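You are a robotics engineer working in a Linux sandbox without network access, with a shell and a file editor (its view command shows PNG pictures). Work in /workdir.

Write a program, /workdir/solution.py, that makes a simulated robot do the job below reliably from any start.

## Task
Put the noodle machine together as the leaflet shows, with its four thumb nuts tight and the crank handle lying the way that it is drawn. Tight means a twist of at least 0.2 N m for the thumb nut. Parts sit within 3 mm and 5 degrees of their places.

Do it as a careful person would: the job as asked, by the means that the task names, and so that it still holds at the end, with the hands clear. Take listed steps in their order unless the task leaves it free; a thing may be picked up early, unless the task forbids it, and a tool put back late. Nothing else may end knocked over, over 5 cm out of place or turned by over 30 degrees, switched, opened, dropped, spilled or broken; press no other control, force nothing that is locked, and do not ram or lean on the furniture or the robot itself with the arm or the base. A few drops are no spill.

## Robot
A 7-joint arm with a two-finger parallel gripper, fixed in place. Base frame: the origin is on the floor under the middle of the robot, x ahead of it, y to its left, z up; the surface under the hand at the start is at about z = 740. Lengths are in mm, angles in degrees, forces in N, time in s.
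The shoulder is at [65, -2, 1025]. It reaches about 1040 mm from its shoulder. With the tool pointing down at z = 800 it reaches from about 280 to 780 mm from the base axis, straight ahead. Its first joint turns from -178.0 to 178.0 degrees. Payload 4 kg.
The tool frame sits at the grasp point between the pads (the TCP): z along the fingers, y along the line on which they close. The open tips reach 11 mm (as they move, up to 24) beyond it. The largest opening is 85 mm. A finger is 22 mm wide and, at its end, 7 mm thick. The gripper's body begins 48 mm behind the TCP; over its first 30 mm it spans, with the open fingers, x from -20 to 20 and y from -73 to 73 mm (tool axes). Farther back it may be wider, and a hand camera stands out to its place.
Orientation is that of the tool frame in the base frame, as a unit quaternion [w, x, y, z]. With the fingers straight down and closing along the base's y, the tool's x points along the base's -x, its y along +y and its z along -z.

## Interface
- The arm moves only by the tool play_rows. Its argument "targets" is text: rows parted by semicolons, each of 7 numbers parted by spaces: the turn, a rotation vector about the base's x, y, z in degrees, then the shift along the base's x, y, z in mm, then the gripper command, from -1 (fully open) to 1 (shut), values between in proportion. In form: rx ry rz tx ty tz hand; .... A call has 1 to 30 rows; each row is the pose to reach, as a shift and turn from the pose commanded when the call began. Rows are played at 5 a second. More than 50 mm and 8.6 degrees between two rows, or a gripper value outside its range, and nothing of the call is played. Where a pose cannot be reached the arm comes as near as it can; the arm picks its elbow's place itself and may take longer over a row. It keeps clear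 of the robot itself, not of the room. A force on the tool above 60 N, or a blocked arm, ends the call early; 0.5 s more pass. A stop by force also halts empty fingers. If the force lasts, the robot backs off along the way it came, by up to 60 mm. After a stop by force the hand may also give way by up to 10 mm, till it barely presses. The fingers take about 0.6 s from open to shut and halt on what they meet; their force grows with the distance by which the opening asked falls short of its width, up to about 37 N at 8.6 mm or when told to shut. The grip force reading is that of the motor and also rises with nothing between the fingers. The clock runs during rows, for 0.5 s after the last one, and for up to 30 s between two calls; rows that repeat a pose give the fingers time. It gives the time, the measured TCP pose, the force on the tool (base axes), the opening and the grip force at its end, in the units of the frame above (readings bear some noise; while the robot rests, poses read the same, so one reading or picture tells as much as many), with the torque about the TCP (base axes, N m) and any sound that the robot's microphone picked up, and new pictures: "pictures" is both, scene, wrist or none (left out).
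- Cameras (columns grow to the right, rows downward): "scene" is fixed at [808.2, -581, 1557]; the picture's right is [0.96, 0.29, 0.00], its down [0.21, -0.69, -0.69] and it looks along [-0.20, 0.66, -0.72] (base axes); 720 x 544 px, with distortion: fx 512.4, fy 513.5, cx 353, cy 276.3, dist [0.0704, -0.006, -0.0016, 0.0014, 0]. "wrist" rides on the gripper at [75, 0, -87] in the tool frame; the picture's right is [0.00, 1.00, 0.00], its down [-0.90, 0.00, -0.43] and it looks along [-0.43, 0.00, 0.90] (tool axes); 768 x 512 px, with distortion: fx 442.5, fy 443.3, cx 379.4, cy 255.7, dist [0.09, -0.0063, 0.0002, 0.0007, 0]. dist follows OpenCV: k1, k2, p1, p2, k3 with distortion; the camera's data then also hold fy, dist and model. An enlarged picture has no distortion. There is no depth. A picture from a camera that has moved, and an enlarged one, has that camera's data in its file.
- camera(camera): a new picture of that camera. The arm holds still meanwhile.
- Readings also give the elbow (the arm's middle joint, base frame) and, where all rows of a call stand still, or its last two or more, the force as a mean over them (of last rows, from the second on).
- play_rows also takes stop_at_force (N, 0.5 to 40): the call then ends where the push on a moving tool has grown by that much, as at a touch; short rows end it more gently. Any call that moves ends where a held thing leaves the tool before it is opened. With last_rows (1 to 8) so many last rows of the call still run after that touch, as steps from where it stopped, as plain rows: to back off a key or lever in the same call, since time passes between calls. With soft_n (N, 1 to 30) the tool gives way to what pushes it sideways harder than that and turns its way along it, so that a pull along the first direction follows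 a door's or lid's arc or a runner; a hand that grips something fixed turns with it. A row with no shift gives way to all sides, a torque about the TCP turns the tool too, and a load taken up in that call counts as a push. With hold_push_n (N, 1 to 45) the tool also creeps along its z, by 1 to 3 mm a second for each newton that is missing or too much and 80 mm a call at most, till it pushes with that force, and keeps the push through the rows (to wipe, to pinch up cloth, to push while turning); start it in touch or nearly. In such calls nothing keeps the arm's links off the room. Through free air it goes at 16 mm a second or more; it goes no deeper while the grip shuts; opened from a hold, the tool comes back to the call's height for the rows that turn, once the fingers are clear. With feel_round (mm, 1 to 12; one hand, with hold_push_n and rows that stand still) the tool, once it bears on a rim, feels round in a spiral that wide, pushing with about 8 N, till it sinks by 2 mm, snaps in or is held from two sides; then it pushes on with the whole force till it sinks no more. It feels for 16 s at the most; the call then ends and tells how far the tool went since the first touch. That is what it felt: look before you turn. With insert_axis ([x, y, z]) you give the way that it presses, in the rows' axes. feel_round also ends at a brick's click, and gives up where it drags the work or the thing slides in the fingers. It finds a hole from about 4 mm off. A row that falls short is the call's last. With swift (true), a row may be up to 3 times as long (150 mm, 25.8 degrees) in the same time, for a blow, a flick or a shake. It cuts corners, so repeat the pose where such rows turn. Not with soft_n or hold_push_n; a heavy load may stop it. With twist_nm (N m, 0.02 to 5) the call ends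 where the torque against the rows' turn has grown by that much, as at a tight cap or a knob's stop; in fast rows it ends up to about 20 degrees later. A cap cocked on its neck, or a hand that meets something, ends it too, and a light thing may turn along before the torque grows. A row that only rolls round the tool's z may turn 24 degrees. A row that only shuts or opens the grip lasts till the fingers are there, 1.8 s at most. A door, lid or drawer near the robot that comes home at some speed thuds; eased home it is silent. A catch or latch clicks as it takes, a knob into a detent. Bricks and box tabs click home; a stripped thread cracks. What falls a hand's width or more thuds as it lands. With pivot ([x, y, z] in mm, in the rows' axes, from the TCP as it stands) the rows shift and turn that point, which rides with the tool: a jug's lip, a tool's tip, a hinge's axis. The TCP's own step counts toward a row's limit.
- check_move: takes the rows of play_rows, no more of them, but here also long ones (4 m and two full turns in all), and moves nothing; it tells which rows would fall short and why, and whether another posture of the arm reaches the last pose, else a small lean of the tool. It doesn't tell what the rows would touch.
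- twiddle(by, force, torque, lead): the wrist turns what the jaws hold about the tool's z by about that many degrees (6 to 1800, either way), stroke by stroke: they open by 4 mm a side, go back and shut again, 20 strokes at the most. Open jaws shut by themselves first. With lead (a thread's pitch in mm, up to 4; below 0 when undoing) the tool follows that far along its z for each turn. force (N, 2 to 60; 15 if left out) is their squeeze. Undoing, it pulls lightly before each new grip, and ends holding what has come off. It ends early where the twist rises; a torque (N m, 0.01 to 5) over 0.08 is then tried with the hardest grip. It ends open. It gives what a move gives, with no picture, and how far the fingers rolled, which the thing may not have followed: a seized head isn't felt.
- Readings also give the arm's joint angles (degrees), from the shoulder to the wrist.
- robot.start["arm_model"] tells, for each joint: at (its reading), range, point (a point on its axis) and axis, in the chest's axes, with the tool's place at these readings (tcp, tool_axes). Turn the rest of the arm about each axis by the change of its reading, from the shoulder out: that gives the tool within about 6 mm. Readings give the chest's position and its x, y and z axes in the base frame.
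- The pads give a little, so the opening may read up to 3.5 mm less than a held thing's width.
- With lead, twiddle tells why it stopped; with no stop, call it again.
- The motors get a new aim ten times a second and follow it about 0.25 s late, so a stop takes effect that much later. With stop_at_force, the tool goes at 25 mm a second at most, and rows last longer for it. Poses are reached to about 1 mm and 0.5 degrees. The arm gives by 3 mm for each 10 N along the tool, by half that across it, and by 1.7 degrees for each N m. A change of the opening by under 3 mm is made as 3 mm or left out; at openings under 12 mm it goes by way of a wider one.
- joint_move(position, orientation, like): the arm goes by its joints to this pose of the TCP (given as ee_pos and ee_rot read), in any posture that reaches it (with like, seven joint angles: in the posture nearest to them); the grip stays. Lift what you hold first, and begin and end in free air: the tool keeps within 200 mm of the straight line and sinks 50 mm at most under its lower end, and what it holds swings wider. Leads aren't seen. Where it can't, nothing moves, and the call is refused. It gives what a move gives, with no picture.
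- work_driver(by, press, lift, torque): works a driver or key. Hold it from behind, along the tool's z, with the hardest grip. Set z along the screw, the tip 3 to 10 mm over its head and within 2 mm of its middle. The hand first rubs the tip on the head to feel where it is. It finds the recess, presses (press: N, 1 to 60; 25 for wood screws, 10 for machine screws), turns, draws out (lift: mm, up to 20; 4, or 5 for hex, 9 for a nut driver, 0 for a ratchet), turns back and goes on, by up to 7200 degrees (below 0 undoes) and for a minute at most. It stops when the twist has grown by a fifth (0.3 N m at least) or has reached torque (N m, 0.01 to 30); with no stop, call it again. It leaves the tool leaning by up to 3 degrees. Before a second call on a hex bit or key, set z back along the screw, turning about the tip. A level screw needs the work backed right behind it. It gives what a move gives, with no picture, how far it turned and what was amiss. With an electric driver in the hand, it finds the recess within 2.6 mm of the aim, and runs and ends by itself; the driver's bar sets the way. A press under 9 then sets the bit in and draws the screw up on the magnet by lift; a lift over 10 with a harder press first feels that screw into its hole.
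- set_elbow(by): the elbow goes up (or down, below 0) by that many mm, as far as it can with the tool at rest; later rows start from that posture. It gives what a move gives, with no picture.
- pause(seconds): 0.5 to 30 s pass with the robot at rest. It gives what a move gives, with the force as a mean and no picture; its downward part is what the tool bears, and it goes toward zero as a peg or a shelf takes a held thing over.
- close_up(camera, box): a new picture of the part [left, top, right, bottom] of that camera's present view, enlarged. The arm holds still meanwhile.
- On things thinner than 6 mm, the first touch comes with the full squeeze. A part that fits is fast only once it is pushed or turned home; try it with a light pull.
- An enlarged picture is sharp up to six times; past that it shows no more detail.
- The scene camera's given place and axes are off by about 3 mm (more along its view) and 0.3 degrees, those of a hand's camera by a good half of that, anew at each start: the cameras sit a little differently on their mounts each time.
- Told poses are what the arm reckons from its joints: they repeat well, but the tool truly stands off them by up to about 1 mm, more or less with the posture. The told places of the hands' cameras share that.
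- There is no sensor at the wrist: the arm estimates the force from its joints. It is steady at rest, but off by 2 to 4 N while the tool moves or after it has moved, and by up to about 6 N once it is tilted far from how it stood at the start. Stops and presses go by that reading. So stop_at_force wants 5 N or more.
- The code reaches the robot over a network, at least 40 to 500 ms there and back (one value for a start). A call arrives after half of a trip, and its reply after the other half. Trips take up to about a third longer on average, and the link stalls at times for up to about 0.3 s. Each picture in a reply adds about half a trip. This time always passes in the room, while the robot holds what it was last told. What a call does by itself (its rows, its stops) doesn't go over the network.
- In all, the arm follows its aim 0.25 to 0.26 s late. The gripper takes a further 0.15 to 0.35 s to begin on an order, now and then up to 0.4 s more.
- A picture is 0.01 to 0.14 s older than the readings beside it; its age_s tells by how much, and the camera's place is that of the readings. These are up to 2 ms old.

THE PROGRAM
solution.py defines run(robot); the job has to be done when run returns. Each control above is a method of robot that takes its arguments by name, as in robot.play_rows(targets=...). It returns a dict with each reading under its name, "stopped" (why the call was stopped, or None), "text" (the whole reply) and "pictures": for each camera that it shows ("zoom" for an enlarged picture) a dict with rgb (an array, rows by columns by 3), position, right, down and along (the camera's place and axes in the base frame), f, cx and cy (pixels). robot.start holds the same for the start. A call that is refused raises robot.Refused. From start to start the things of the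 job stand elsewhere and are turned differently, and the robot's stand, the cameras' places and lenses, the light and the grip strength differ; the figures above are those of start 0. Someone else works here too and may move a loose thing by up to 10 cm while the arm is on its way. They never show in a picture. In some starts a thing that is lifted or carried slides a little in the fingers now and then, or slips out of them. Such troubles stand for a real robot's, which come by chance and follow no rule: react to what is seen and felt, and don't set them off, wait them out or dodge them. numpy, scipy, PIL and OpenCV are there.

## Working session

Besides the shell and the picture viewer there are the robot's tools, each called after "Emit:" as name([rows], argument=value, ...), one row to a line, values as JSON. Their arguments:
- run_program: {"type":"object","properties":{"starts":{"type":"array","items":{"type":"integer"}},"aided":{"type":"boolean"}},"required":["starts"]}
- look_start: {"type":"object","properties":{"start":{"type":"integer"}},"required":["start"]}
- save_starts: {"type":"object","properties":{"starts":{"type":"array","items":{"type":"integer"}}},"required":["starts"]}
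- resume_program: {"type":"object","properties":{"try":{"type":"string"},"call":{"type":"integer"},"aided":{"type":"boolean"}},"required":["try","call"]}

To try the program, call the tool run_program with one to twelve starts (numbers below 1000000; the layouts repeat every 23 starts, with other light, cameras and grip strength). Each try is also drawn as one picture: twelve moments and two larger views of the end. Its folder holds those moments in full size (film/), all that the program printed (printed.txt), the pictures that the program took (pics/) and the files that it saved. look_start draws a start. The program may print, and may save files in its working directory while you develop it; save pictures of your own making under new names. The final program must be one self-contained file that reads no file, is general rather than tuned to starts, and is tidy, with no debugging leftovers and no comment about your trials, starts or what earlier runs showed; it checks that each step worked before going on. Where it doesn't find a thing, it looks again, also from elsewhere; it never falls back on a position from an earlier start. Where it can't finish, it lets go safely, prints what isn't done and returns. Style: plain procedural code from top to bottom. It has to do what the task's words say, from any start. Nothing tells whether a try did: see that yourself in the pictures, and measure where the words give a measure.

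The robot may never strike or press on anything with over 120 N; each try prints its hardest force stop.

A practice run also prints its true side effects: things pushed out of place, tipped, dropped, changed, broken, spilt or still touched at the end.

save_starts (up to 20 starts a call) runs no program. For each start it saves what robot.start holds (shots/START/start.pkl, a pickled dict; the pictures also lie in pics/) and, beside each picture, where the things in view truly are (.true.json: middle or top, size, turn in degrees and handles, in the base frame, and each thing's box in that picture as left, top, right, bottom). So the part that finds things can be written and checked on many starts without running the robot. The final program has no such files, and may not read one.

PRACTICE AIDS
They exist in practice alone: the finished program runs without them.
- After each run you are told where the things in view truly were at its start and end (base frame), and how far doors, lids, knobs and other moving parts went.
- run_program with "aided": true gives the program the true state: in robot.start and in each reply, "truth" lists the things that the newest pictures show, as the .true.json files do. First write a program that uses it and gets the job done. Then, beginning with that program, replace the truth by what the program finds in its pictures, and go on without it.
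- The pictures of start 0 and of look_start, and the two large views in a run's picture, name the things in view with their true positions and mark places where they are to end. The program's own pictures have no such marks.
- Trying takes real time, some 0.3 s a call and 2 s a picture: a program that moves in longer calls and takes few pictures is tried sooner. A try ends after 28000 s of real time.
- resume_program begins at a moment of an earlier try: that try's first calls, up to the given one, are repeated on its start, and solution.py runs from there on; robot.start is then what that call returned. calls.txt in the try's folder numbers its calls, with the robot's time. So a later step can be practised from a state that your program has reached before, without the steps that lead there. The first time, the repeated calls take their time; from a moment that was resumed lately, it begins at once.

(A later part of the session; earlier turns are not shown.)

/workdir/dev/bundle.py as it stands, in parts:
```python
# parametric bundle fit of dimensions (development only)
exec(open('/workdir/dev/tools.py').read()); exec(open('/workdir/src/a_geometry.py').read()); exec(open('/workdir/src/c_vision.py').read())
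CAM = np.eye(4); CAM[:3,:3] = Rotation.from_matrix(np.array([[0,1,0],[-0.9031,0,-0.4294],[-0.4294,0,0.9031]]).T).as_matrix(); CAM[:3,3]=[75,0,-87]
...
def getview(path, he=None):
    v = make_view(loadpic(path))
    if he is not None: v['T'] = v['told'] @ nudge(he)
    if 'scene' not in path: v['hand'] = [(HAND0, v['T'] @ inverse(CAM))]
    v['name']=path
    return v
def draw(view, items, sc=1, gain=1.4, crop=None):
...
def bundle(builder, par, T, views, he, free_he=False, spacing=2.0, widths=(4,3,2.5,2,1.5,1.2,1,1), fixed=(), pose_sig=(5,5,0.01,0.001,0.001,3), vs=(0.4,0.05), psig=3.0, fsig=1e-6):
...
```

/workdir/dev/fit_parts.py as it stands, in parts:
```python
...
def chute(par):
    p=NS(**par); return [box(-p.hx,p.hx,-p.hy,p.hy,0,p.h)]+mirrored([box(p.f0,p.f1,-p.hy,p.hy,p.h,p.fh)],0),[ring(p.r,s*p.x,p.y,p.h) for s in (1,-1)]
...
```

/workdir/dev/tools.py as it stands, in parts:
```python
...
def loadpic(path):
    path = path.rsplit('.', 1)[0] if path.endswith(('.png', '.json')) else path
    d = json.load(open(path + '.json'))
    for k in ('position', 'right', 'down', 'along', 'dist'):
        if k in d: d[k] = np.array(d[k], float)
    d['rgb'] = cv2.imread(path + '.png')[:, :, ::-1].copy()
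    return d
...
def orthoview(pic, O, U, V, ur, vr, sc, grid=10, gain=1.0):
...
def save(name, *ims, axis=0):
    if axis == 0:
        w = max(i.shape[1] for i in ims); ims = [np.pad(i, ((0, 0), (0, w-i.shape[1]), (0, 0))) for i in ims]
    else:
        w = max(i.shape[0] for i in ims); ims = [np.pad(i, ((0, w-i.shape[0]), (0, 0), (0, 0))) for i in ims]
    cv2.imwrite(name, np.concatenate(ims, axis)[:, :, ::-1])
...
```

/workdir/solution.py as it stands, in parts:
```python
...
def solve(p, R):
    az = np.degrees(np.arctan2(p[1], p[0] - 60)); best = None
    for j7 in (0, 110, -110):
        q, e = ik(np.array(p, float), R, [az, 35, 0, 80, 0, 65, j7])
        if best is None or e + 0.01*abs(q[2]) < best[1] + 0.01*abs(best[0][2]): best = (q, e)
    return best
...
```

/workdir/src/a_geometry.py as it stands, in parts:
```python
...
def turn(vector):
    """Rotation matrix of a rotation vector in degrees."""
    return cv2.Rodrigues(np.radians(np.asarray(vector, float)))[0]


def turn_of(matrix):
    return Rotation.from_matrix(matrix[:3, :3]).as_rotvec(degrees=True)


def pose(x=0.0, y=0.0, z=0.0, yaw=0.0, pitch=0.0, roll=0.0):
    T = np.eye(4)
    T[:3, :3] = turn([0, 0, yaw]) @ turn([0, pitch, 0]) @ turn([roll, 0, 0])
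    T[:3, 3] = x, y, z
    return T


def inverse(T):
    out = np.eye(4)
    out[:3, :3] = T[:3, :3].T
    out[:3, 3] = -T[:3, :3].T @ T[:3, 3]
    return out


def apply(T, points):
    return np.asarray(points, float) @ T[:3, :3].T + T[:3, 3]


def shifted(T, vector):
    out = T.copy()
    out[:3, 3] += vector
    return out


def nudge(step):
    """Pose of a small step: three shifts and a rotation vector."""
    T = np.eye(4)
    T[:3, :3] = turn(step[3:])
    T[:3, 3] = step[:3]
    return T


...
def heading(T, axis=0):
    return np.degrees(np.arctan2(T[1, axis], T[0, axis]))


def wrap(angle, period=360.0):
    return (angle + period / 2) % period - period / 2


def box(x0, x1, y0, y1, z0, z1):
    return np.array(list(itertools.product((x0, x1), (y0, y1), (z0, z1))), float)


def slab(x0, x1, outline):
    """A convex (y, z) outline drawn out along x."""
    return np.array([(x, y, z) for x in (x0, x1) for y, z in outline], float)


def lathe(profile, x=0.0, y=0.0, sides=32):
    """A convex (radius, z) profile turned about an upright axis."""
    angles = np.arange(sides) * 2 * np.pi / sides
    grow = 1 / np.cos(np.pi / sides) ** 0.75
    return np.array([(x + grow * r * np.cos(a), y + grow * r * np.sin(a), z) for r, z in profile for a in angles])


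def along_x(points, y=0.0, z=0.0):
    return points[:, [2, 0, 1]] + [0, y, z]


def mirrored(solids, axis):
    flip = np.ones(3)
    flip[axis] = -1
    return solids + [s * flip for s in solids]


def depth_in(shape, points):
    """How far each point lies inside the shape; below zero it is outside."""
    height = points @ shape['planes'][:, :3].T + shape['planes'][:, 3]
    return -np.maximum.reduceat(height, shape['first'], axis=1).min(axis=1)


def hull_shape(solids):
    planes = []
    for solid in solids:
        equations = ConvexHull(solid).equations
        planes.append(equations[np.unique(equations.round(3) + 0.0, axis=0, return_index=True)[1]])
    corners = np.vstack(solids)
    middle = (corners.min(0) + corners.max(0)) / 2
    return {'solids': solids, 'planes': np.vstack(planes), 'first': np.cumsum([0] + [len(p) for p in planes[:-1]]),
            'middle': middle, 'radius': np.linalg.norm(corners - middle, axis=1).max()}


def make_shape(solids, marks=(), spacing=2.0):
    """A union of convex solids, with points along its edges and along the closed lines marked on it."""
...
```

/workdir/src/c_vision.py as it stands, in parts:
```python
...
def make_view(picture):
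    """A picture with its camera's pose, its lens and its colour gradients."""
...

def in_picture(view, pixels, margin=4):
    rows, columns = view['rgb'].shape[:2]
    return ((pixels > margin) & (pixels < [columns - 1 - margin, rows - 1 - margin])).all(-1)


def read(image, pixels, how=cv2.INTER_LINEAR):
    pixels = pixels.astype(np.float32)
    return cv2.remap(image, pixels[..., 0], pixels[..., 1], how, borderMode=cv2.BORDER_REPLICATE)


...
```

View /tmp/a.png

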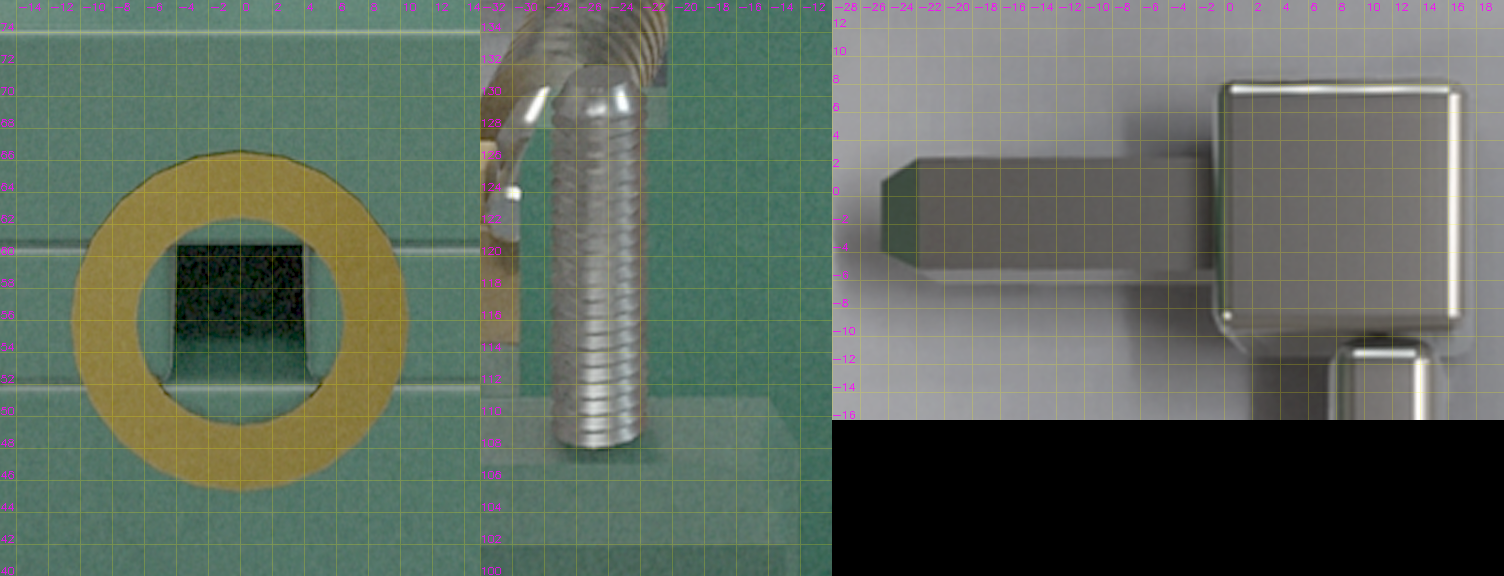

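```bash
cd /workdir
cat > src/b_parts.py <<'EOF'


# ---------------------------------------------------------------- the parts, each standing on z = 0

TABLE = 740.0
STUDS = [(x, y) for x in (-75, 75) for y in (-24.5, 24.5)]
SOCKET = (128, 0, 58)
CRADLE_NOTCHES = [('smooth roller', -97.5, 24), ('smooth roller', -26.2, 24),
                  ('ribbed roller', 37.8, 22), ('ribbed roller', 94.5, 22)]


def ring(radius, x, y, z):
    return lathe([(radius, z)], x, y, 20)


def frame_shape():
    """The origin lies under the smooth rollers, x runs along them to the gearbox, y to the chute."""
    wall = [box(69, 81, -112, 105, 14, 32), box(69, 81, -112, -12.5, 32, 44), box(69, 81, 12.5, 105, 32, 70),
            slab(69, 81, [(-112, 44), (-87.4, 44), (-87.4, 70), (-89.1, 74), (-112, 74)]),
            slab(69, 81, [(-78.6, 44), (-61.4, 44), (-61.4, 70), (-63.1, 74), (-76.9, 74), (-78.6, 70)]),
            slab(69, 81, [(-52.6, 44), (-12.5, 44), (-12.5, 74), (-50.9, 74), (-52.6, 70)]),
            box(69, 81, -36, -12.5, 74, 107), box(69, 81, 12.5, 36, 70, 107)]
    wall += mirrored([np.vstack([box(69, 81, 12.5, 36, 107, 107), box(70.7, 79.3, 14.2, 36, 111, 111)])[::2],
                      lathe([(3, 111), (3, 131), (2, 133)], 75, 24.5, 24)], 1)
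    wall += [lathe([(3, z), (3, z + 8), (1.3, z + 12)], 75, y, 24) for y, z in ((-100, 74), (72, 70))]
    rest = [box(-99.5, 134.5, -129.3, 107.3, 0, 13.5), box(101.3, 128, -19.8, 19.8, 13.5, 75.8),
            box(-69, 69, -127.7, -123.9, 13.5, 19), box(-69, 69, -35.1, -31.3, 13.5, 19)]
    marks = [along_x(ring(r, 0, 0, SOCKET[0] + 0.2), 0, SOCKET[2]) for r in (6.5, 10.5)]
    return make_shape(mirrored(wall, 0) + rest, marks, 3.0)


def block_shape():
    horn = slab(-10.8, 10.8, [(6.4, 20), (12, 20), (12, 39), (8.4, 39), (6.4, 35)])
    flange = np.array([(x, y, z) for y in (12, 17) for x, z in ((10.8, 0), (10.8, 39), (6.8, 39), (6.8, 3), (8.3, 0))])
    return make_shape(mirrored([horn] + mirrored([flange], 0), 1) + [box(-10.8, 10.8, -12, 12, 0, 20)], (), 1.2)


def catcher_shape():
    rims = mirrored([box(64.4, 66.9, -42.9, 42.9, 2.5, 14)], 0) + mirrored([box(-64.4, 64.4, 40.4, 42.9, 2.5, 14)], 1)
    return make_shape([box(-66.9, 66.9, -42.9, 42.9, 0, 2.5), box(-19.7, 19.7, -42.9, -38.5, 14, 35.6)] + rims)


def crank_shape():
    """The origin lies where the square shaft leaves the hub."""
    shaft = np.vstack([box(-21.5, 0, -4, 4, 5, 13), box(-24, -24, -2.5, 2.5, 6.5, 11.5)[:4]])
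    handle = along_x(lathe([(7, 15), (9, 19), (9, 66), (7, 70)]), -65.5, 9)
    return make_shape([shaft, box(0, 17, -9, 9, 0, 18), box(8, 15, -73.5, -9, 2, 16), handle], (), 1.5)


def roller_shape(*profiles):
    """The origin lies on the axis, midway between the bearings."""
    return make_shape([along_x(lathe(profile)) for profile in profiles])


def cradle_shape():
    cuts = [(-116, -104.3), (-90.7, -33), (-19.4, 33), (42.6, 89.7), (99.3, 116)]
    rail = [box(70, 80, -116, 116, 0, 18)] + [box(70, 80, a, b, 18, 25.7) for a, b in cuts]
    return make_shape(mirrored(rail, 0) + mirrored([box(-70, 70, 53, 65, 0, 8)], 1), (), 3.0)


SHAPES = {
    'frame': frame_shape(),
    'cradle': cradle_shape(),
    'catcher': catcher_shape(),
    'ribbed roller': roller_shape([(4, -86), (4, 86)], [(5, -68), (7, -66), (7, 66), (5, 68)], [(11.7, -55.5), (11.7, 55.5)]),
    'smooth roller': roller_shape([(6, -91), (6, 97)], [(7, -63.3), (9.5, -61.5), (9.5, 61.5), (7, 63.3)],
                                  [(18, -56), (19, -55), (19, 55), (18, 56)], [(19.5, 87), (19.5, 94.8)]),
    'bearing block': block_shape(),
    'clamp bar': make_shape([box(-9.9, 9.9, -35.9, 35.9, 0, 9.9)], [ring(3.75, 0, y, 9.9) for y in (-24.5, 24.5)], 1.2),
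    'thumb nut': make_shape([lathe([(12.8, 3.5), (12.8, 15)]), lathe([(9, 0), (9, 3.5)])], [ring(3.25, 0, 0, 15)], 1.2),
    'finger guard': make_shape([box(-84, 84, -21, 21, 0, 3), lathe([(7.6, 3), (7.6, 22), (6.8, 23.8)])],
                               [ring(3.7, x, 0, 3) for x in (-75, 75)]),
    'feed chute': make_shape([box(-84, 84, -32, 32, 0, 3)] + mirrored([box(54, 57, -32, 32, 3, 24)], 0),
                             [ring(3.7, x, 0, 3) for x in (-75, 75)]),
    'crank handle': crank_shape(),
}
EOF
cat > /tmp/t.py <<'EOF'
exec(open('/workdir/dev/bundle.py').read()); exec(open('/workdir/src/b_parts.py').read())
def on_plane(view,pixels,z):
    fx,fy,cx,cy=view['lens']
    flat=cv2.undistortPoints(np.asarray(pixels,float).reshape(-1,1,2),np.array([[fx,0,cx],[0,fy,cy],[0,0,1]]),view['dist'])[:,0]
    rays=np.c_[flat,np.ones(len(flat))]@view['T'][:3,:3].T
    return view['T'][:3,3]+rays*((z-view['T'][2,3])/rays[:,2])[:,None]
for i in range(23):
    v=getview(f'shots/{i}/pics/000_scene'); t=json.load(open(f'shots/{i}/pics/000_scene.true.json'))['things'][0]
    r,g,b=np.moveaxis(v['rgb'],2,0)
    m=((g>1.35*r)&(g>1.08*b)&(g>25)&(b>0.9*r)).astype(np.uint8)
    m=cv2.morphologyEx(m,cv2.MORPH_CLOSE,np.ones((5,5),np.uint8))
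    n,lab,st,cen=cv2.connectedComponentsWithStats(m)
    o=np.argsort(-st[1:,4])[:2]+1
    print(i,[(int(st[k,4]),np.round(on_plane(v,cen[k],775)[0,:2]-t['centre'][:2])) for k in o])
# leaflet corners by triangulation
def tri(obs):
    A=np.zeros((3,3)); b=np.zeros(3)
    for v,px in obs:
        o=v['T'][:3,3]; d=on_plane(v,px,0)[0]-o; d/=np.linalg.norm(d); M=np.eye(3)-np.outer(d,d); A+=M; b+=M@o
    return np.linalg.solve(A,b)
s=getview('shots/0/pics/000_scene'); w1=getview('runs/003_start0/pics/011_wrist'); w2=getview('runs/004_start0/pics/001_wrist')
TL=tri([(s,(497,122)),(w1,(424,78))]); BL=on_plane(w1,(407,441),742)[0]; BR=on_plane(w2,(706,430),742)[0]; print(TL,BL,BR,on_plane(s,(543,379),742),on_plane(s,(622,343),742))
u=(BR-BL)/np.linalg.norm(BR-BL); print(np.linalg.norm(BR-BL),np.degrees(np.arctan2(u[1],u[0])),np.linalg.norm(TL-BL),(TL-BL)@u,(TL-BL)@np.cross([0,0,1],u),(TL-BL)[2])
up=(TL-BL)-((TL-BL)@u)*u; up/=np.linalg.norm(up)
save('/tmp/a.png',orthoview(loadpic('runs/004_start0/pics/001_wrist'),(BL+BR)/2,u,up,(-230,230),(-10,330),2.4,20))
print((BL+BR)/2, up)
EOF
python3 /tmp/t.py
```

```text
0 [(9229, array([  0., -14.])), (268, array([233., 367.]))]
1 [(9660, array([ -6., -23.])), (289, array([197., 422.]))]
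2 [(10593, array([ -4., -11.])), (668, array([-471.,   43.]))]
3 [(12824, array([-18.,   9.])), (360, array([451., 133.]))]
4 [(10471, array([  7., -20.])), (265, array([179., 500.]))]
5 [(13947, array([-21.,   3.])), (319, array([577., 184.]))]
6 [(7152, array([  9., -25.])), (194, array([342., 282.]))]
7 [(9699, array([ -8., -15.])), (203, array([210., 518.]))]
8 [(10720, array([-10., -23.])), (445, array([-518.,   92.]))]
9 [(9883, array([  4., -13.])), (434, array([-468.,  332.]))]
10 [(8053, array([-10.,  32.])), (420, array([ 503., -938.]))]
11 [(10644, array([  9., -13.])), (311, array([176., 483.]))]
12 [(10951, array([ 2., -6.])), (262, array([277., 287.]))]
13 [(9547, array([ -1., -17.])), (553, array([-442.,   74.]))]
14 [(10482, array([ -7., -31.])), (699, array([-453.,    1.]))]
15 [(9150, array([-15.,  20.])), (668, array([ 448., -969.]))]
16 [(8722, array([ 5., -2.])), (589, array([  533., -1014.]))]
17 [(10918, array([ -5., -13.])), (335, array([171., 427.]))]
18 [(9764, array([-13.,   3.])), (430, array([-384.,  -47.]))]
19 [(9483, array([ -9., -12.])), (645, array([-451.,  -24.]))]
20 [(11431, array([ -1., -23.])), (635, array([-558.,  350.]))]
21 [(9132, array([ 12., -29.])), (214, array([234., 297.]))]
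22 [(10255, array([-13., -15.])), (311, array([428.,  76.]))]
[ 811.98  418.29 1006.76] [702.56 316.77 742.  ] [994.67   7.3  742.  ] [[990.27  15.04 742.  ]] [[1128.69  142.27  742.  ]]
425.55658138936593 -46.653337115363016 303.93672603723815 1.2859272095452772 149.2496791421943 264.76482602755027
[848.62 162.04 742.  ] [0.36 0.34 0.87]
```

View /tmp/a.png

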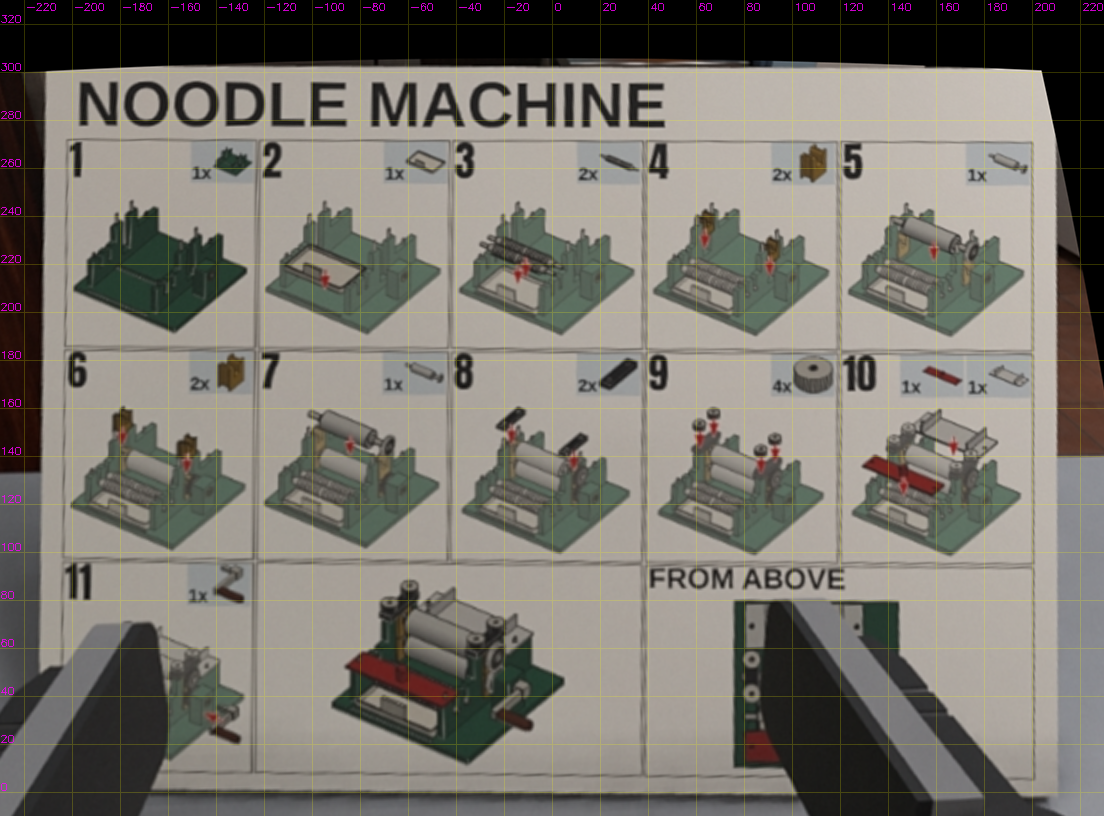

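```bash
cd /workdir
python3 - <<'EOF'
s=open('src/b_parts.py').read()
s=s.replace("SHAPES = {\n","""def leaflet_shape():
    \"\"\"The origin lies in the middle of the board's foot; the board leans back along y.\"\"\"
    lean = pose(roll=60)
    panels = [(-201.5 + 80.7 * k, -122 + 80.7 * k, 8 + 88 * row, 94.5 + 88 * row) for k in range(5) for row in (1, 2)]
    panels += [(-201.5, -122, 8, 94.5), (-121, 39.5, 8, 94.5), (40.5, 201, 8, 94.5)]
    marks = [apply(lean, [(a, c, 0.2), (b, c, 0.2), (b, d, 0.2), (a, d, 0.2)]) for a, b, c, d in panels]
    return make_shape([slab(-210, 210, [(0, 0), (148.5, 257.2), (150, 256), (3, 0)])], marks, 10.0)


SHAPES = {
    'leaflet': leaflet_shape(),
""")
s+='''

# ---------------------------------------------------------------- the hand, in the tool frame

WRIST_CAMERA = pose(75, 0, -87) @ pose(pitch=-25.43) @ pose(yaw=90)
HANDS = {}


def tip_length(width):
    """How far the finger tips reach beyond the grasp point at this opening."""
    return 11 + 0.96 * (np.sqrt(57.15 ** 2 - (width / 2 - 4.9) ** 2) - 43.04)


def skin(solid, spacing):
    """Points spread over the surface of a convex solid."""
    points = []
    for a, b, c in solid[ConvexHull(solid).simplices]:
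        count = int(max(np.linalg.norm(b - a), np.linalg.norm(c - a), np.linalg.norm(c - b)) / spacing) + 1
        u, v = np.mgrid[:count + 1, :count + 1].reshape(2, -1, 1) / count
        points.append((a + u * (b - a) + v * (c - a))[(u + v)[:, 0] < 1.0001])
    points = np.vstack([solid] + points)
    return np.vstack([solid, points[np.unique(np.floor(points / spacing), axis=0, return_index=True)[1]]])


def hand_shape(width):
    width = int(round(np.clip(width, 0, 85)))
    if width not in HANDS:
        y, z = width / 2, tip_length(width)
        fingers = mirrored([box(-11, 11, y, y + 7, z - 37.5, z), box(-9, 9, y + 7, y + 13.5, z - 40, z - 4),
                            slab(-14, 14, [(y + 1, z - 38), (y + 14, z - 36), (y + 32, z - 43), (y + 34, z - 52), (y + 1, z - 52)]),
                            slab(-20, 20, [(y, z - 43), (y + 13, z - 40), (20, -90), (7, -82)]),
                            slab(-12, 12, [(y + 20, z - 48), (y + 33, z - 48), (68, -60 - 0.45 * width), (30, -95)])], 1)
        body = [box(-20, 20, -20, 20, -80, -50), lathe([(30, -68), (38, -85), (38, -180)], sides=12),
                apply(WRIST_CAMERA, box(-14, 14, -14, 14, -30, -2)), box(30, 79, -46, 46, -175, -120),
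                box(-57, -33, -18, 18, -122, -84), lathe([(46, -180), (46, -350)], sides=12)]
        HANDS[width] = hull_shape(fingers)
        HANDS[width]['skin'] = np.vstack([skin(s, 3.5) for s in fingers + body[:1]] + [skin(s, 7) for s in body[1:5]]
                                         + [skin(body[5], 18)])
    return HANDS[width]


def clearance(points, things, enough=25.0):
    """The least distance from the points to the things, up to enough."""
    least = enough
    for shape, T in things:
        local = apply(inverse(T), points)
        local = local[((local > shape['low'] - least) & (local < shape['high'] + least)).all(1)]
        if len(local):
            least = min(least, -depth_in(shape, local).max())
    return least
'''
open('src/b_parts.py','w').write(s)
s=open('src/a_geometry.py').read()
s=s.replace("            'middle': middle,","            'low': corners.min(0), 'high': corners.max(0), 'middle': middle,\n           ")
open('src/a_geometry.py','w').write(s)
s=open('src/c_vision.py').read()
s=s.replace("def in_picture(","""def on_plane(view, pixels, z):
    fx, fy, cx, cy = view['lens']
    lens = np.array([[fx, 0, cx], [0, fy, cy], [0, 0, 1]])
    flat = cv2.undistortPoints(np.asarray(pixels, float).reshape(-1, 1, 2), lens, view['dist'])[:, 0]
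    rays = np.c_[flat, np.ones(len(flat))] @ view['T'][:3, :3].T
    return view['T'][:3, 3] + rays * ((z - view['T'][2, 3]) / np.minimum(rays[:, 2], -1e-3))[:, None]


def in_picture(""")
open('src/c_vision.py','w').write(s)
EOF
cat > src/d_arm.py <<'EOF'


# ---------------------------------------------------------------- the arm

STATE = {}
UPPER_ARM, FOREARM, WRIST_TO_TCP = 420.8, 314.4, 309.5
FULL_STRETCH = 723.0
DOWN = pose(roll=180)


class Trouble(Exception):
    """A step did not work."""


def take_reading(reply):
    w, x, y, z = reply['ee_rot']
    tool = np.eye(4)
    tool[:3, :3] = Rotation.from_quat([x, y, z, w]).as_matrix()
    tool[:3, 3] = reply['ee_pos']
    STATE.update(reply=reply, tool=tool, width=reply['grip_width'])
    return reply


def wrist_from_shoulder(T):
    return T[:3, 3] - WRIST_TO_TCP * T[:3, 2] - STATE['shoulder']


def joints_for(T):
    """Joint angles for a tool pose with the elbow straight up; None where the arm does not get there."""
    wrist = wrist_from_shoulder(T)
    span = np.linalg.norm(wrist)
    if not 260 < span <= FULL_STRETCH + 0.5 or np.hypot(*wrist[:2]) < 170:
        return None
    azimuth = np.degrees(np.arctan2(wrist[1], wrist[0]))
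    elbow = 180 - np.degrees(np.arccos((UPPER_ARM ** 2 + FOREARM ** 2 - span ** 2) / (2 * UPPER_ARM * FOREARM)))
    raised = np.arccos((UPPER_ARM ** 2 + span ** 2 - FOREARM ** 2) / (2 * UPPER_ARM * span))
    shoulder = np.degrees(np.arccos(wrist[2] / span) - raised)
    M = (pose(yaw=azimuth, pitch=shoulder + elbow).T @ T @ pose(yaw=180))[:3, :3]
    side = 1 if M[0, 2] >= 0 else -1
    bend = side * np.degrees(np.arccos(np.clip(M[2, 2], -1, 1)))
    roll = -np.degrees(np.arctan2(side * M[1, 2], side * M[0, 2]))
    twist = -np.degrees(np.arctan2(side * M[2, 1], -side * M[2, 0]))
    if abs(bend) > 110 or abs(twist) > 166:
        return None
    return np.array([azimuth, shoulder, 0, elbow, roll, bend, twist])


def strain(T):
    """How awkward a pose is for the arm."""
    q = joints_for(T)
    if q is None:
        return np.inf
    return (max(0, abs(q[6]) - 110) / 40) ** 2 + (max(0, 25 - q[5]) / 10) ** 2 + (max(0, 42 - q[3]) / 14) ** 2


def to_polar(T, twist_near):
    """A tool pose as azimuth, radius, height, lean (two numbers) and twist, seen from the arm's first axis."""
    offset = T[:3, 3] - STATE['shoulder']
    azimuth = np.degrees(np.arctan2(offset[1], offset[0]))
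    R = turn([0, 0, -azimuth]) @ T[:3, :3]
    axis = np.cross([0, 0, -1], R[:, 2])
    lean = axis * np.degrees(np.arctan2(np.linalg.norm(axis), -R[2, 2])) / max(np.linalg.norm(axis), 1e-9)
    twist = twist_near + wrap(heading(turn(-lean) @ R) - twist_near)
    return np.array([azimuth, np.hypot(*offset[:2]), T[2, 3], lean[0], lean[1], twist])


def from_polar(polar):
    azimuth, radius, height, lean_x, lean_y, twist = polar
    base = pose(*STATE['shoulder'][:2], 0, azimuth) @ pose(radius, 0, height)
    return base @ nudge([0, 0, 0, lean_x, lean_y, 0]) @ pose(yaw=twist) @ DOWN


def within_reach(T):
    """The pose, drawn toward the robot as far as the arm's length asks."""
    wrist = wrist_from_shoulder(T)
    radius = np.hypot(*wrist[:2])
    excess = radius - np.sqrt(max(FULL_STRETCH ** 2 - wrist[2] ** 2, 1.0))
    return shifted(T, [*(-max(excess, 0) * wrist[:2] / radius), 0])


def grip_command(width):
    return float(np.clip(1 - 2 * width / 85.0, -1, 1))


def between(A, B, share):
    T = shifted(A, share * (B[:3, 3] - A[:3, 3]))
    T[:3, :3] = turn(share * turn_of(B[:3, :3] @ A[:3, :3].T)) @ A[:3, :3]
    return T


def play(rows, **options):
    """Play tool poses as rows, thirty to a call, until a call is stopped."""
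    base = STATE['tool']
    for first in range(0, len(rows), 30):
        lines = [[*turn_of(T[:3, :3] @ base[:3, :3].T), *(T[:3, 3] - base[:3, 3]), STATE['grip']] for T in rows[first:first + 30]]
        text = '; '.join(' '.join('%.3f' % value for value in line) for line in lines)
        reply = take_reading(STATE['robot'].play_rows(targets=text, **options))
        if reply['stopped']:
            break
        base = rows[min(first + 29, len(rows) - 1)]
    return reply


def follow(path, pace=44.0, **options):
    """Go through the poses at up to pace mm a row, gently at both ends."""
    path = [STATE['tool']] + list(path)
    legs = [max(np.linalg.norm(B[:3, 3] - A[:3, 3]) / pace, np.linalg.norm(turn_of(B @ inverse(A))) / 8.0, 1e-6)
            for A, B in zip(path, path[1:])]
    marks = np.r_[0, np.cumsum(legs)]
    steps = np.ones(int(np.ceil(marks[-1])) + (2 if marks[-1] > 1 else 0))
    if len(steps) > 2:
        steps[[0, -1]] = 0.4
    places = np.interp(np.cumsum(steps) / steps.sum() * marks[-1], marks, np.arange(len(path)))
    rows = [between(path[min(int(p), len(legs) - 1)], path[min(int(p) + 1, len(legs))], p - min(int(p), len(legs) - 1)) for p in places]
    return play(rows, **options)


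def pose_error(T):
    return np.linalg.norm(T[:3, 3] - STATE['tool'][:3, 3]), np.linalg.norm(turn_of(T @ inverse(STATE['tool'])))


def settle(T, distance=0.25, angle=0.15):
    """Trim the tool onto a pose that it nearly has."""
    for _ in range(3):
        off, turned = pose_error(T)
        if off < distance and turned < angle:
            return
        follow([T])


def set_opening(width):
    STATE['grip'] = grip_command(width)
    return play([STATE['tool']] * 2)


def route(goal, height, inward):
    """Poses that go up to the height, round the robot, and down to the goal."""
    q = joints_for(goal)
    a = to_polar(STATE['tool'], STATE['reply']['joint angles'][6])
    b = to_polar(goal, 0 if q is None else q[6])
    top_a, top_b = a.copy(), b.copy()
    top_a[2], top_b[2] = max(a[2], height), max(b[2], height)
    path = []
    for p, r, bulge in ((a, top_a, 0), (top_a, top_b, inward), (top_b, b, 0)):
        count = int(np.max(abs(r - p) / [2.0, 20, 20, 5, 5, 8]) + bulge / 10) + 1
        for share in np.arange(1, count + 1) / count:
            path.append(within_reach(from_polar(p + share * (r - p) - [0, bulge * np.sin(np.pi * share), 0, 0, 0, 0])))
    return path[:-1] + [goal]
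EOF
cat > dev/build.sh <<'EOF'
#!/bin/bash
# usage: dev/build.sh [extra files appended after the library]
cd /workdir; cat src/*.py "$@" > solution.py; python3 -c "import ast;ast.parse(open('solution.py').read())"
EOF
chmod +x dev/build.sh
cat > /tmp/collect.py <<'EOF'
def run(robot):
    STATE.update(robot=robot, grip=-1.0, shoulder=np.array(robot.start['chest position']) + [60, 0, 0])
    take_reading(robot.start)
    v = make_view(robot.start['pictures']['scene'])
    r,g,b=np.moveaxis(v['rgb'],2,0)
    m=((g>1.35*r)&(g>1.08*b)&(g>25)&(b>0.9*r)).astype(np.uint8)
    n,lab,st,cen=cv2.connectedComponentsWithStats(cv2.morphologyEx(m,cv2.MORPH_CLOSE,np.ones((5,5),np.uint8)))
    F=on_plane(v,cen[1+np.argmax(st[1:,4])],775)[0]
    az=to_polar(pose(*F),0)[0]
    for daz,rad,lean in ((36,400,22),(0,420,22),(-36,440,22),(-30,700,32),(0,680,28),(28,680,32)):
        T=from_polar([az+daz,rad,1070,0,-lean,0])
        r=follow(route(T,1070,0),pictures='wrist')
        print(daz,rad,r['time'],np.round(pose_error(T),1),r['joint angles'],None if joints_for(T) is None else np.round(joints_for(T)),r['stopped'])
EOF
dev/build.sh /tmp/collect.py; python3 -c "
exec(open('solution.py').read())
import pickle
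s=pickle.load(open('shots/0/start.pkl','rb'))
STATE['shoulder']=np.array([60,0,1025.]); take_reading(s)
c=s['pictures']['wrist']; print(np.round(inverse(STATE['tool'])@make_view(c)['T'],3)); print(np.round(WRIST_CAMERA,3)); print(joints_for(STATE['tool']), len(hand_shape(30)['skin']))
take_reading(dict(ee_pos=[727.5, 90.3, 976.6],ee_rot=[-0.241, 0.723, 0.308, 0.57],grip_width=85)); print(joints_for(STATE['tool']),'[-9.8, 46.6, 8.7, 101.0, -109.5, 68.6, 146.2]')
"
```

```text
[[ 1.00e-03 -9.03e-01 -4.29e-01  7.51e+01]
 [ 1.00e+00  1.00e-03 -1.00e-03  1.00e-01]
 [ 1.00e-03 -4.29e-01  9.03e-01 -8.71e+01]
 [ 0.00e+00  0.00e+00  0.00e+00  1.00e+00]]
[[  0.     -0.903  -0.429  75.   ]
 [  1.      0.      0.      0.   ]
 [  0.     -0.429   0.903 -87.   ]
 [  0.      0.      0.      1.   ]]
[ 64.07193924  17.01483481   0.          85.19274583  -0.
  77.79241936 115.92806076] 6507
[-15.3790756   46.6376407    0.         100.72439747  72.70077674
 -63.34286299 -31.82999042] [-9.8, 46.6, 8.7, 101.0, -109.5, 68.6, 146.2]
```

Emit:
run_program(starts=[0,9,12,16], aided=true)

```text
start 0: the program ran to its end; ended at 19 s after 6 calls; force stops 0; side effects: none; picture: runs/008_start0/film.png
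truly, at the start (base frame, mm): noodle machine frame middle [579.0, 223.0, 806.0], turned -44.0 degrees; bearing block middle [364.0, 197.0, 759.0], turned -43.0 degrees; bearing block middle [614.0, -15.0, 759.0], turned -134.0 degrees; bearing block middle [733.0, 114.0, 759.0], turned 13.0 degrees; bearing block middle [683.0, -116.0, 759.0], turned -151.0 degrees; smooth roller middle [290.0, 309.0, 764.0], turned 43.0 degrees; ribbed roller middle [388.0, 401.0, 762.0], turned -138.0 degrees; clamp bar middle [731.0, -183.0, 745.0], turned -54.0 degrees; smooth roller middle [342.0, 356.0, 764.0], turned 43.0 degrees; ribbed roller middle [429.0, 439.0, 762.0], turned -138.0 degrees; clamp bar middle [794.0, -214.0, 745.0], turned -28.0 degrees; noodle catcher middle [824.0, -57.0, 758.0], turned -51.0 degrees; finger guard middle [607.0, 511.0, 752.0], turned 87.0 degrees; feed chute middle [881.0, 42.0, 752.0], turned -48.0 degrees; crank handle middle [694.0, 32.0, 749.0], turned -50.0 degrees; thumb nut middle [240.0, 258.0, 747.0], turned -57.0 degrees
truly, at the end (base frame, mm): noodle machine frame middle [579.0, 223.0, 806.0], turned -44.0 degrees; bearing block middle [364.0, 197.0, 759.0], turned -43.0 degrees; bearing block middle [614.0, -15.0, 759.0], turned -134.0 degrees; bearing block middle [733.0, 114.0, 759.0], turned 13.0 degrees; bearing block middle [683.0, -116.0, 759.0], turned -151.0 degrees; smooth roller middle [290.0, 309.0, 764.0], turned 43.0 degrees; ribbed roller middle [388.0, 401.0, 762.0], turned -138.0 degrees; clamp bar middle [731.0, -183.0, 745.0], turned -54.0 degrees; smooth roller middle [342.0, 356.0, 764.0], turned 43.0 degrees; ribbed roller middle [429.0, 439.0, 762.0], turned -138.0 degrees; clamp bar middle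 [794.0, -214.0, 745.0], turned -28.0 degrees; noodle catcher middle [824.0, -57.0, 758.0], turned -51.0 degrees; finger guard middle [607.0, 511.0, 752.0], turned 87.0 degrees; feed chute middle [881.0, 42.0, 752.0], turned -48.0 degrees; crank handle middle [694.0, 32.0, 749.0], turned -50.0 degrees; thumb nut middle [240.0, 258.0, 747.0], turned -57.0 degrees
36 400 4.3 [0.5 0.4] [63.7, -2.8, 5.7, 109.2, 0.4, 51.2, -0.2] [ 58.  -2.   0. 109.   0.  52.   0.] None
0 420 6.8 [0.7 0.4] [43.6, -0.1, 22.1, 106.4, -0.4, 52.0, 0.9] [ 22.   0.   0. 106.   0.  52.  -0.] None
-36 440 9.4 [0.6 0.4] [21.9, 2.7, 38.1, 104.0, -2.7, 52.1, 3.0] [-14.   3.   0. 103.   0.  52.  -0.] None
-30 700 12.2 [0.9 0.3] [8.5, 34.0, 31.5, 67.3, -25.6, 51.8, 16.1] [-8. 32.  0. 66.  0. 49. -0.] None
0 680 15.3 [0.8 0.4] [34.4, 32.4, 23.6, 66.4, -18.0, 55.8, 11.1] [22. 32.  0. 65.  0. 55.  0.] None
28 680 18.8 [1.6 0.3] [59.4, 29.9, 16.8, 71.3, -12.9, 48.5, 8.7] [50. 29.  0. 71.  0. 47.  0.] None

start 9: the program ran to its end; ended at 20 s after 6 calls; force stops 0; side effects: none; picture: runs/008_start9/film.png
truly, at the start (base frame, mm): noodle machine frame middle [570.0, 234.0, 806.0], turned -45.0 degrees; bearing block middle [538.0, 40.0, 759.0], turned -78.0 degrees; bearing block middle [563.0, -17.0, 759.0], turned -37.0 degrees; bearing block middle [380.0, 193.0, 759.0], turned 99.0 degrees; bearing block middle [629.0, -107.0, 759.0], turned -35.0 degrees; smooth roller middle [237.0, 338.0, 764.0], turned 33.0 degrees; ribbed roller middle [349.0, 412.0, 762.0], turned -148.0 degrees; clamp bar middle [892.0, 58.0, 745.0], turned -51.0 degrees; smooth roller middle [297.0, 375.0, 764.0], turned 33.0 degrees; ribbed roller middle [396.0, 442.0, 762.0], turned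 -148.0 degrees; clamp bar middle [739.0, -147.0, 745.0], turned -143.0 degrees; noodle catcher middle [804.0, -45.0, 758.0], turned -14.0 degrees; finger guard middle [491.0, 554.0, 752.0], turned -72.0 degrees; feed chute middle [764.0, 114.0, 752.0], turned 44.0 degrees; crank handle middle [649.0, 8.0, 749.0], turned -45.0 degrees; thumb nut middle [573.0, 454.0, 747.0], turned -94.0 degrees
truly, at the end (base frame, mm): noodle machine frame middle [570.0, 234.0, 806.0], turned -45.0 degrees; bearing block middle [538.0, 40.0, 759.0], turned -78.0 degrees; bearing block middle [563.0, -17.0, 759.0], turned -37.0 degrees; bearing block middle [380.0, 193.0, 759.0], turned 99.0 degrees; bearing block middle [629.0, -107.0, 759.0], turned -35.0 degrees; smooth roller middle [237.0, 338.0, 764.0], turned 33.0 degrees; ribbed roller middle [349.0, 412.0, 762.0], turned -148.0 degrees; clamp bar middle [892.0, 58.0, 745.0], turned -51.0 degrees; smooth roller middle [297.0, 375.0, 764.0], turned 33.0 degrees; ribbed roller middle [396.0, 442.0, 762.0], turned -148.0 degrees; clamp bar middle [739.0, -147.0, 745.0], turned -143.0 degrees; noodle catcher middle [804.0, -45.0, 758.0], turned -14.0 degrees; finger guard middle [491.0, 554.0, 752.0], turned -72.0 degrees; feed chute middle [764.0, 114.0, 752.0], turned 44.0 degrees; crank handle middle [649.0, 8.0, 749.0], turned -45.0 degrees; thumb nut middle [573.0, 454.0, 747.0], turned -94.0 degrees
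36 400 4.4 [0.5 0.2] [104.5, -4.8, 42.4, 109.8, 5.2, 51.7, -4.9] [ 59.  -2.   0. 109.   0.  52.   0.] None
0 420 7.2 [1.3 0.3] [82.2, -1.9, 58.7, 107.4, 2.2, 51.6, -0.8] [ 23.   0.   0. 106.   0.  52.  -0.] None
-36 440 10.1 [0.4 0.4] [62.2, 5.7, 82.7, 105.2, -10.4, 52.2, 11.2] [-13.   3.   0. 103.   0.  52.  -0.] None
-30 700 13.2 [0.2 0.3] [20.2, 39.5, 56.0, 67.4, -45.9, 59.3, 27.2] [-7. 32.  0. 66.  0. 49. -0.] None
0 680 16.6 [0.6 0.3] [48.8, 37.4, 51.3, 66.5, -38.6, 61.9, 22.7] [23. 32.  0. 65.  0. 55. -0.] None
28 680 19.9 [1.  0.3] [75.7, 33.6, 45.1, 72.5, -35.7, 52.9, 23.3] [51. 29.  0. 71.  0. 47.  0.] None

start 12: the program ran to its end; ended at 18 s after 6 calls; force stops 0; side effects: none; picture: runs/008_start12/film.png
truly, at the start (base frame, mm): noodle machine frame middle [524.0, 446.0, 806.0], turned -54.0 degrees; bearing block middle [609.0, 227.0, 759.0], turned 8.0 degrees; bearing block middle [593.0, 73.0, 759.0], turned 127.0 degrees; bearing block middle [482.0, 239.0, 759.0], turned -136.0 degrees; bearing block middle [634.0, 127.0, 759.0], turned -83.0 degrees; smooth roller middle [187.0, 517.0, 764.0], turned 35.0 degrees; ribbed roller middle [296.0, 596.0, 762.0], turned -146.0 degrees; clamp bar middle [689.0, 247.0, 745.0], turned -3.0 degrees; smooth roller middle [245.0, 556.0, 764.0], turned 35.0 degrees; ribbed roller middle [342.0, 627.0, 762.0], turned -146.0 degrees; clamp bar middle [539.0, 180.0, 745.0], turned -132.0 degrees; noodle catcher middle [766.0, 144.0, 758.0], turned 151.0 degrees; finger guard middle [481.0, 746.0, 752.0], turned -56.0 degrees; feed chute middle [862.0, 227.0, 752.0], turned -32.0 degrees; crank handle middle [738.0, 327.0, 749.0], turned -47.0 degrees; thumb nut middle [379.0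, 279.0, 747.0], turned 77.0 degrees
truly, at the end (base frame, mm): noodle machine frame middle [524.0, 446.0, 806.0], turned -54.0 degrees; bearing block middle [609.0, 227.0, 759.0], turned 8.0 degrees; bearing block middle [593.0, 73.0, 759.0], turned 127.0 degrees; bearing block middle [482.0, 239.0, 759.0], turned -136.0 degrees; bearing block middle [634.0, 127.0, 759.0], turned -83.0 degrees; smooth roller middle [187.0, 517.0, 764.0], turned 35.0 degrees; ribbed roller middle [296.0, 596.0, 762.0], turned -146.0 degrees; clamp bar middle [689.0, 247.0, 745.0], turned -3.0 degrees; smooth roller middle [245.0, 556.0, 764.0], turned 35.0 degrees; ribbed roller middle [342.0, 627.0, 762.0], turned -146.0 degrees; clamp bar middle [539.0, 180.0, 745.0], turned -132.0 degrees; noodle catcher middle [766.0, 144.0, 758.0], turned 151.0 degrees; finger guard middle [481.0, 746.0, 752.0], turned -56.0 degrees; feed chute middle [862.0, 227.0, 752.0], turned -32.0 degrees; crank handle middle [738.0, 327.0, 749.0], turned -47.0 degrees; thumb nut middle [379.0, 279.0, 747.0], turned 77.0 degrees
36 400 3.6 [1.2 0.4] [78.9, -2.4, 0.1, 108.6, -0.5, 51.7, 0.5] [ 79.  -2.   0. 109.   0.  52.  -0.] None
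0 420 6.1 [0.8 0.5] [58.7, 0.0, 15.2, 106.4, 0.6, 51.7, -0.3] [ 43.   0.   0. 106.   0.  52.  -0.] None
-36 440 8.7 [0.7 0.1] [37.0, 2.4, 31.5, 104.2, -2.5, 51.8, 2.7] [  7.   3.   0. 103.   0.  52.  -0.] None
-30 700 11.2 [1.  0.3] [27.5, 33.5, 26.8, 67.0, -21.7, 51.2, 13.7] [13. 32.  0. 66.  0. 49. -0.] None
0 680 14.9 [0.9 0.4] [53.0, 32.2, 18.8, 65.8, -14.5, 55.9, 8.9] [43. 32.  0. 65.  0. 55.  0.] None
28 680 17.6 [1.1 0.3] [78.0, 29.6, 11.4, 71.3, -8.4, 48.0, 5.6] [71. 29.  0. 71.  0. 47.  0.] None

start 16: the program ran to its end; ended at 17 s after 6 calls; force stops 0; side effects: none; picture: runs/008_start16/film.png
truly, at the start (base frame, mm): noodle machine frame middle [568.0, 395.0, 806.0], turned 136.0 degrees; bearing block middle [355.0, 435.0, 759.0], turned -114.0 degrees; bearing block middle [463.0, 210.0, 759.0], turned -158.0 degrees; bearing block middle [597.0, 124.0, 759.0], turned 31.0 degrees; bearing block middle [614.0, 60.0, 759.0], turned 162.0 degrees; smooth roller middle [203.0, 500.0, 764.0], turned 38.0 degrees; ribbed roller middle [308.0, 583.0, 762.0], turned -144.0 degrees; clamp bar middle [702.0, 33.0, 745.0], turned 23.0 degrees; smooth roller middle [259.0, 542.0, 764.0], turned 38.0 degrees; ribbed roller middle [353.0, 617.0, 762.0], turned -144.0 degrees; clamp bar middle [742.0, 305.0, 745.0], turned -77.0 degrees; noodle catcher middle [782.0, 101.0, 758.0], turned -40.0 degrees; finger guard middle [487.0, 780.0, 752.0], turned 128.0 degrees; feed chute middle [847.0, 198.0, 752.0], turned -38.0 degrees; crank handle middle [657.0, 217.0, 749.0], turned -145.0 degrees; thumb nut middle [510.0, 178.0, 747.0], turned -79.0 degrees
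truly, at the end (base frame, mm): noodle machine frame middle [568.0, 395.0, 806.0], turned 136.0 degrees; bearing block middle [355.0, 435.0, 759.0], turned -114.0 degrees; bearing block middle [463.0, 210.0, 759.0], turned -158.0 degrees; bearing block middle [597.0, 124.0, 759.0], turned 31.0 degrees; bearing block middle [614.0, 60.0, 759.0], turned 162.0 degrees; smooth roller middle [203.0, 500.0, 764.0], turned 38.0 degrees; ribbed roller middle [308.0, 583.0, 762.0], turned -144.0 degrees; clamp bar middle [702.0, 33.0, 745.0], turned 23.0 degrees; smooth roller middle [259.0, 542.0, 764.0], turned 38.0 degrees; ribbed roller middle [353.0, 617.0, 762.0], turned -144.0 degrees; clamp bar middle [742.0, 305.0, 745.0], turned -77.0 degrees; noodle catcher middle [782.0, 101.0, 758.0], turned -40.0 degrees; finger guard middle [487.0, 780.0, 752.0], turned 128.0 degrees; feed chute middle [847.0, 198.0, 752.0], turned -38.0 degrees; crank handle middle [657.0, 217.0, 749.0], turned -145.0 degrees; thumb nut middle [510.0, 178.0, 747.0], turned -79.0 degrees
36 400 4.0 [0.5 0.1] [14.1, -2.1, -56.1, 107.4, -3.5, 51.9, 4.6] [ 73.  -2.   0. 109.   0.  52.  -0.] None
0 420 6.4 [1.1 0.3] [-0.9, 1.6, -38.3, 105.1, 1.0, 51.5, -0.3] [ 37.   0.   0. 106.   0.  52.  -0.] None
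-36 440 9.0 [0.9 0.2] [-17.5, 3.8, -19.7, 102.6, 1.7, 52.0, -1.2] [  1.   3.   0. 103.   0.  52.  -0.] None
-30 700 11.6 [1.  0.4] [-3.0, 34.2, -20.3, 65.5, 17.3, 50.7, -10.9] [ 7. 32.  0. 66.  0. 49. -0.] None
0 680 14.4 [1.2 0.5] [23.5, 34.3, -27.4, 65.0, 21.6, 56.3, -12.9] [37. 32.  0. 65.  0. 55.  0.] None
28 680 17.2 [1.  0.2] [46.8, 33.3, -33.8, 70.5, 26.9, 50.4, -17.2] [65. 29.  0. 71.  0. 47. -0.] None
```

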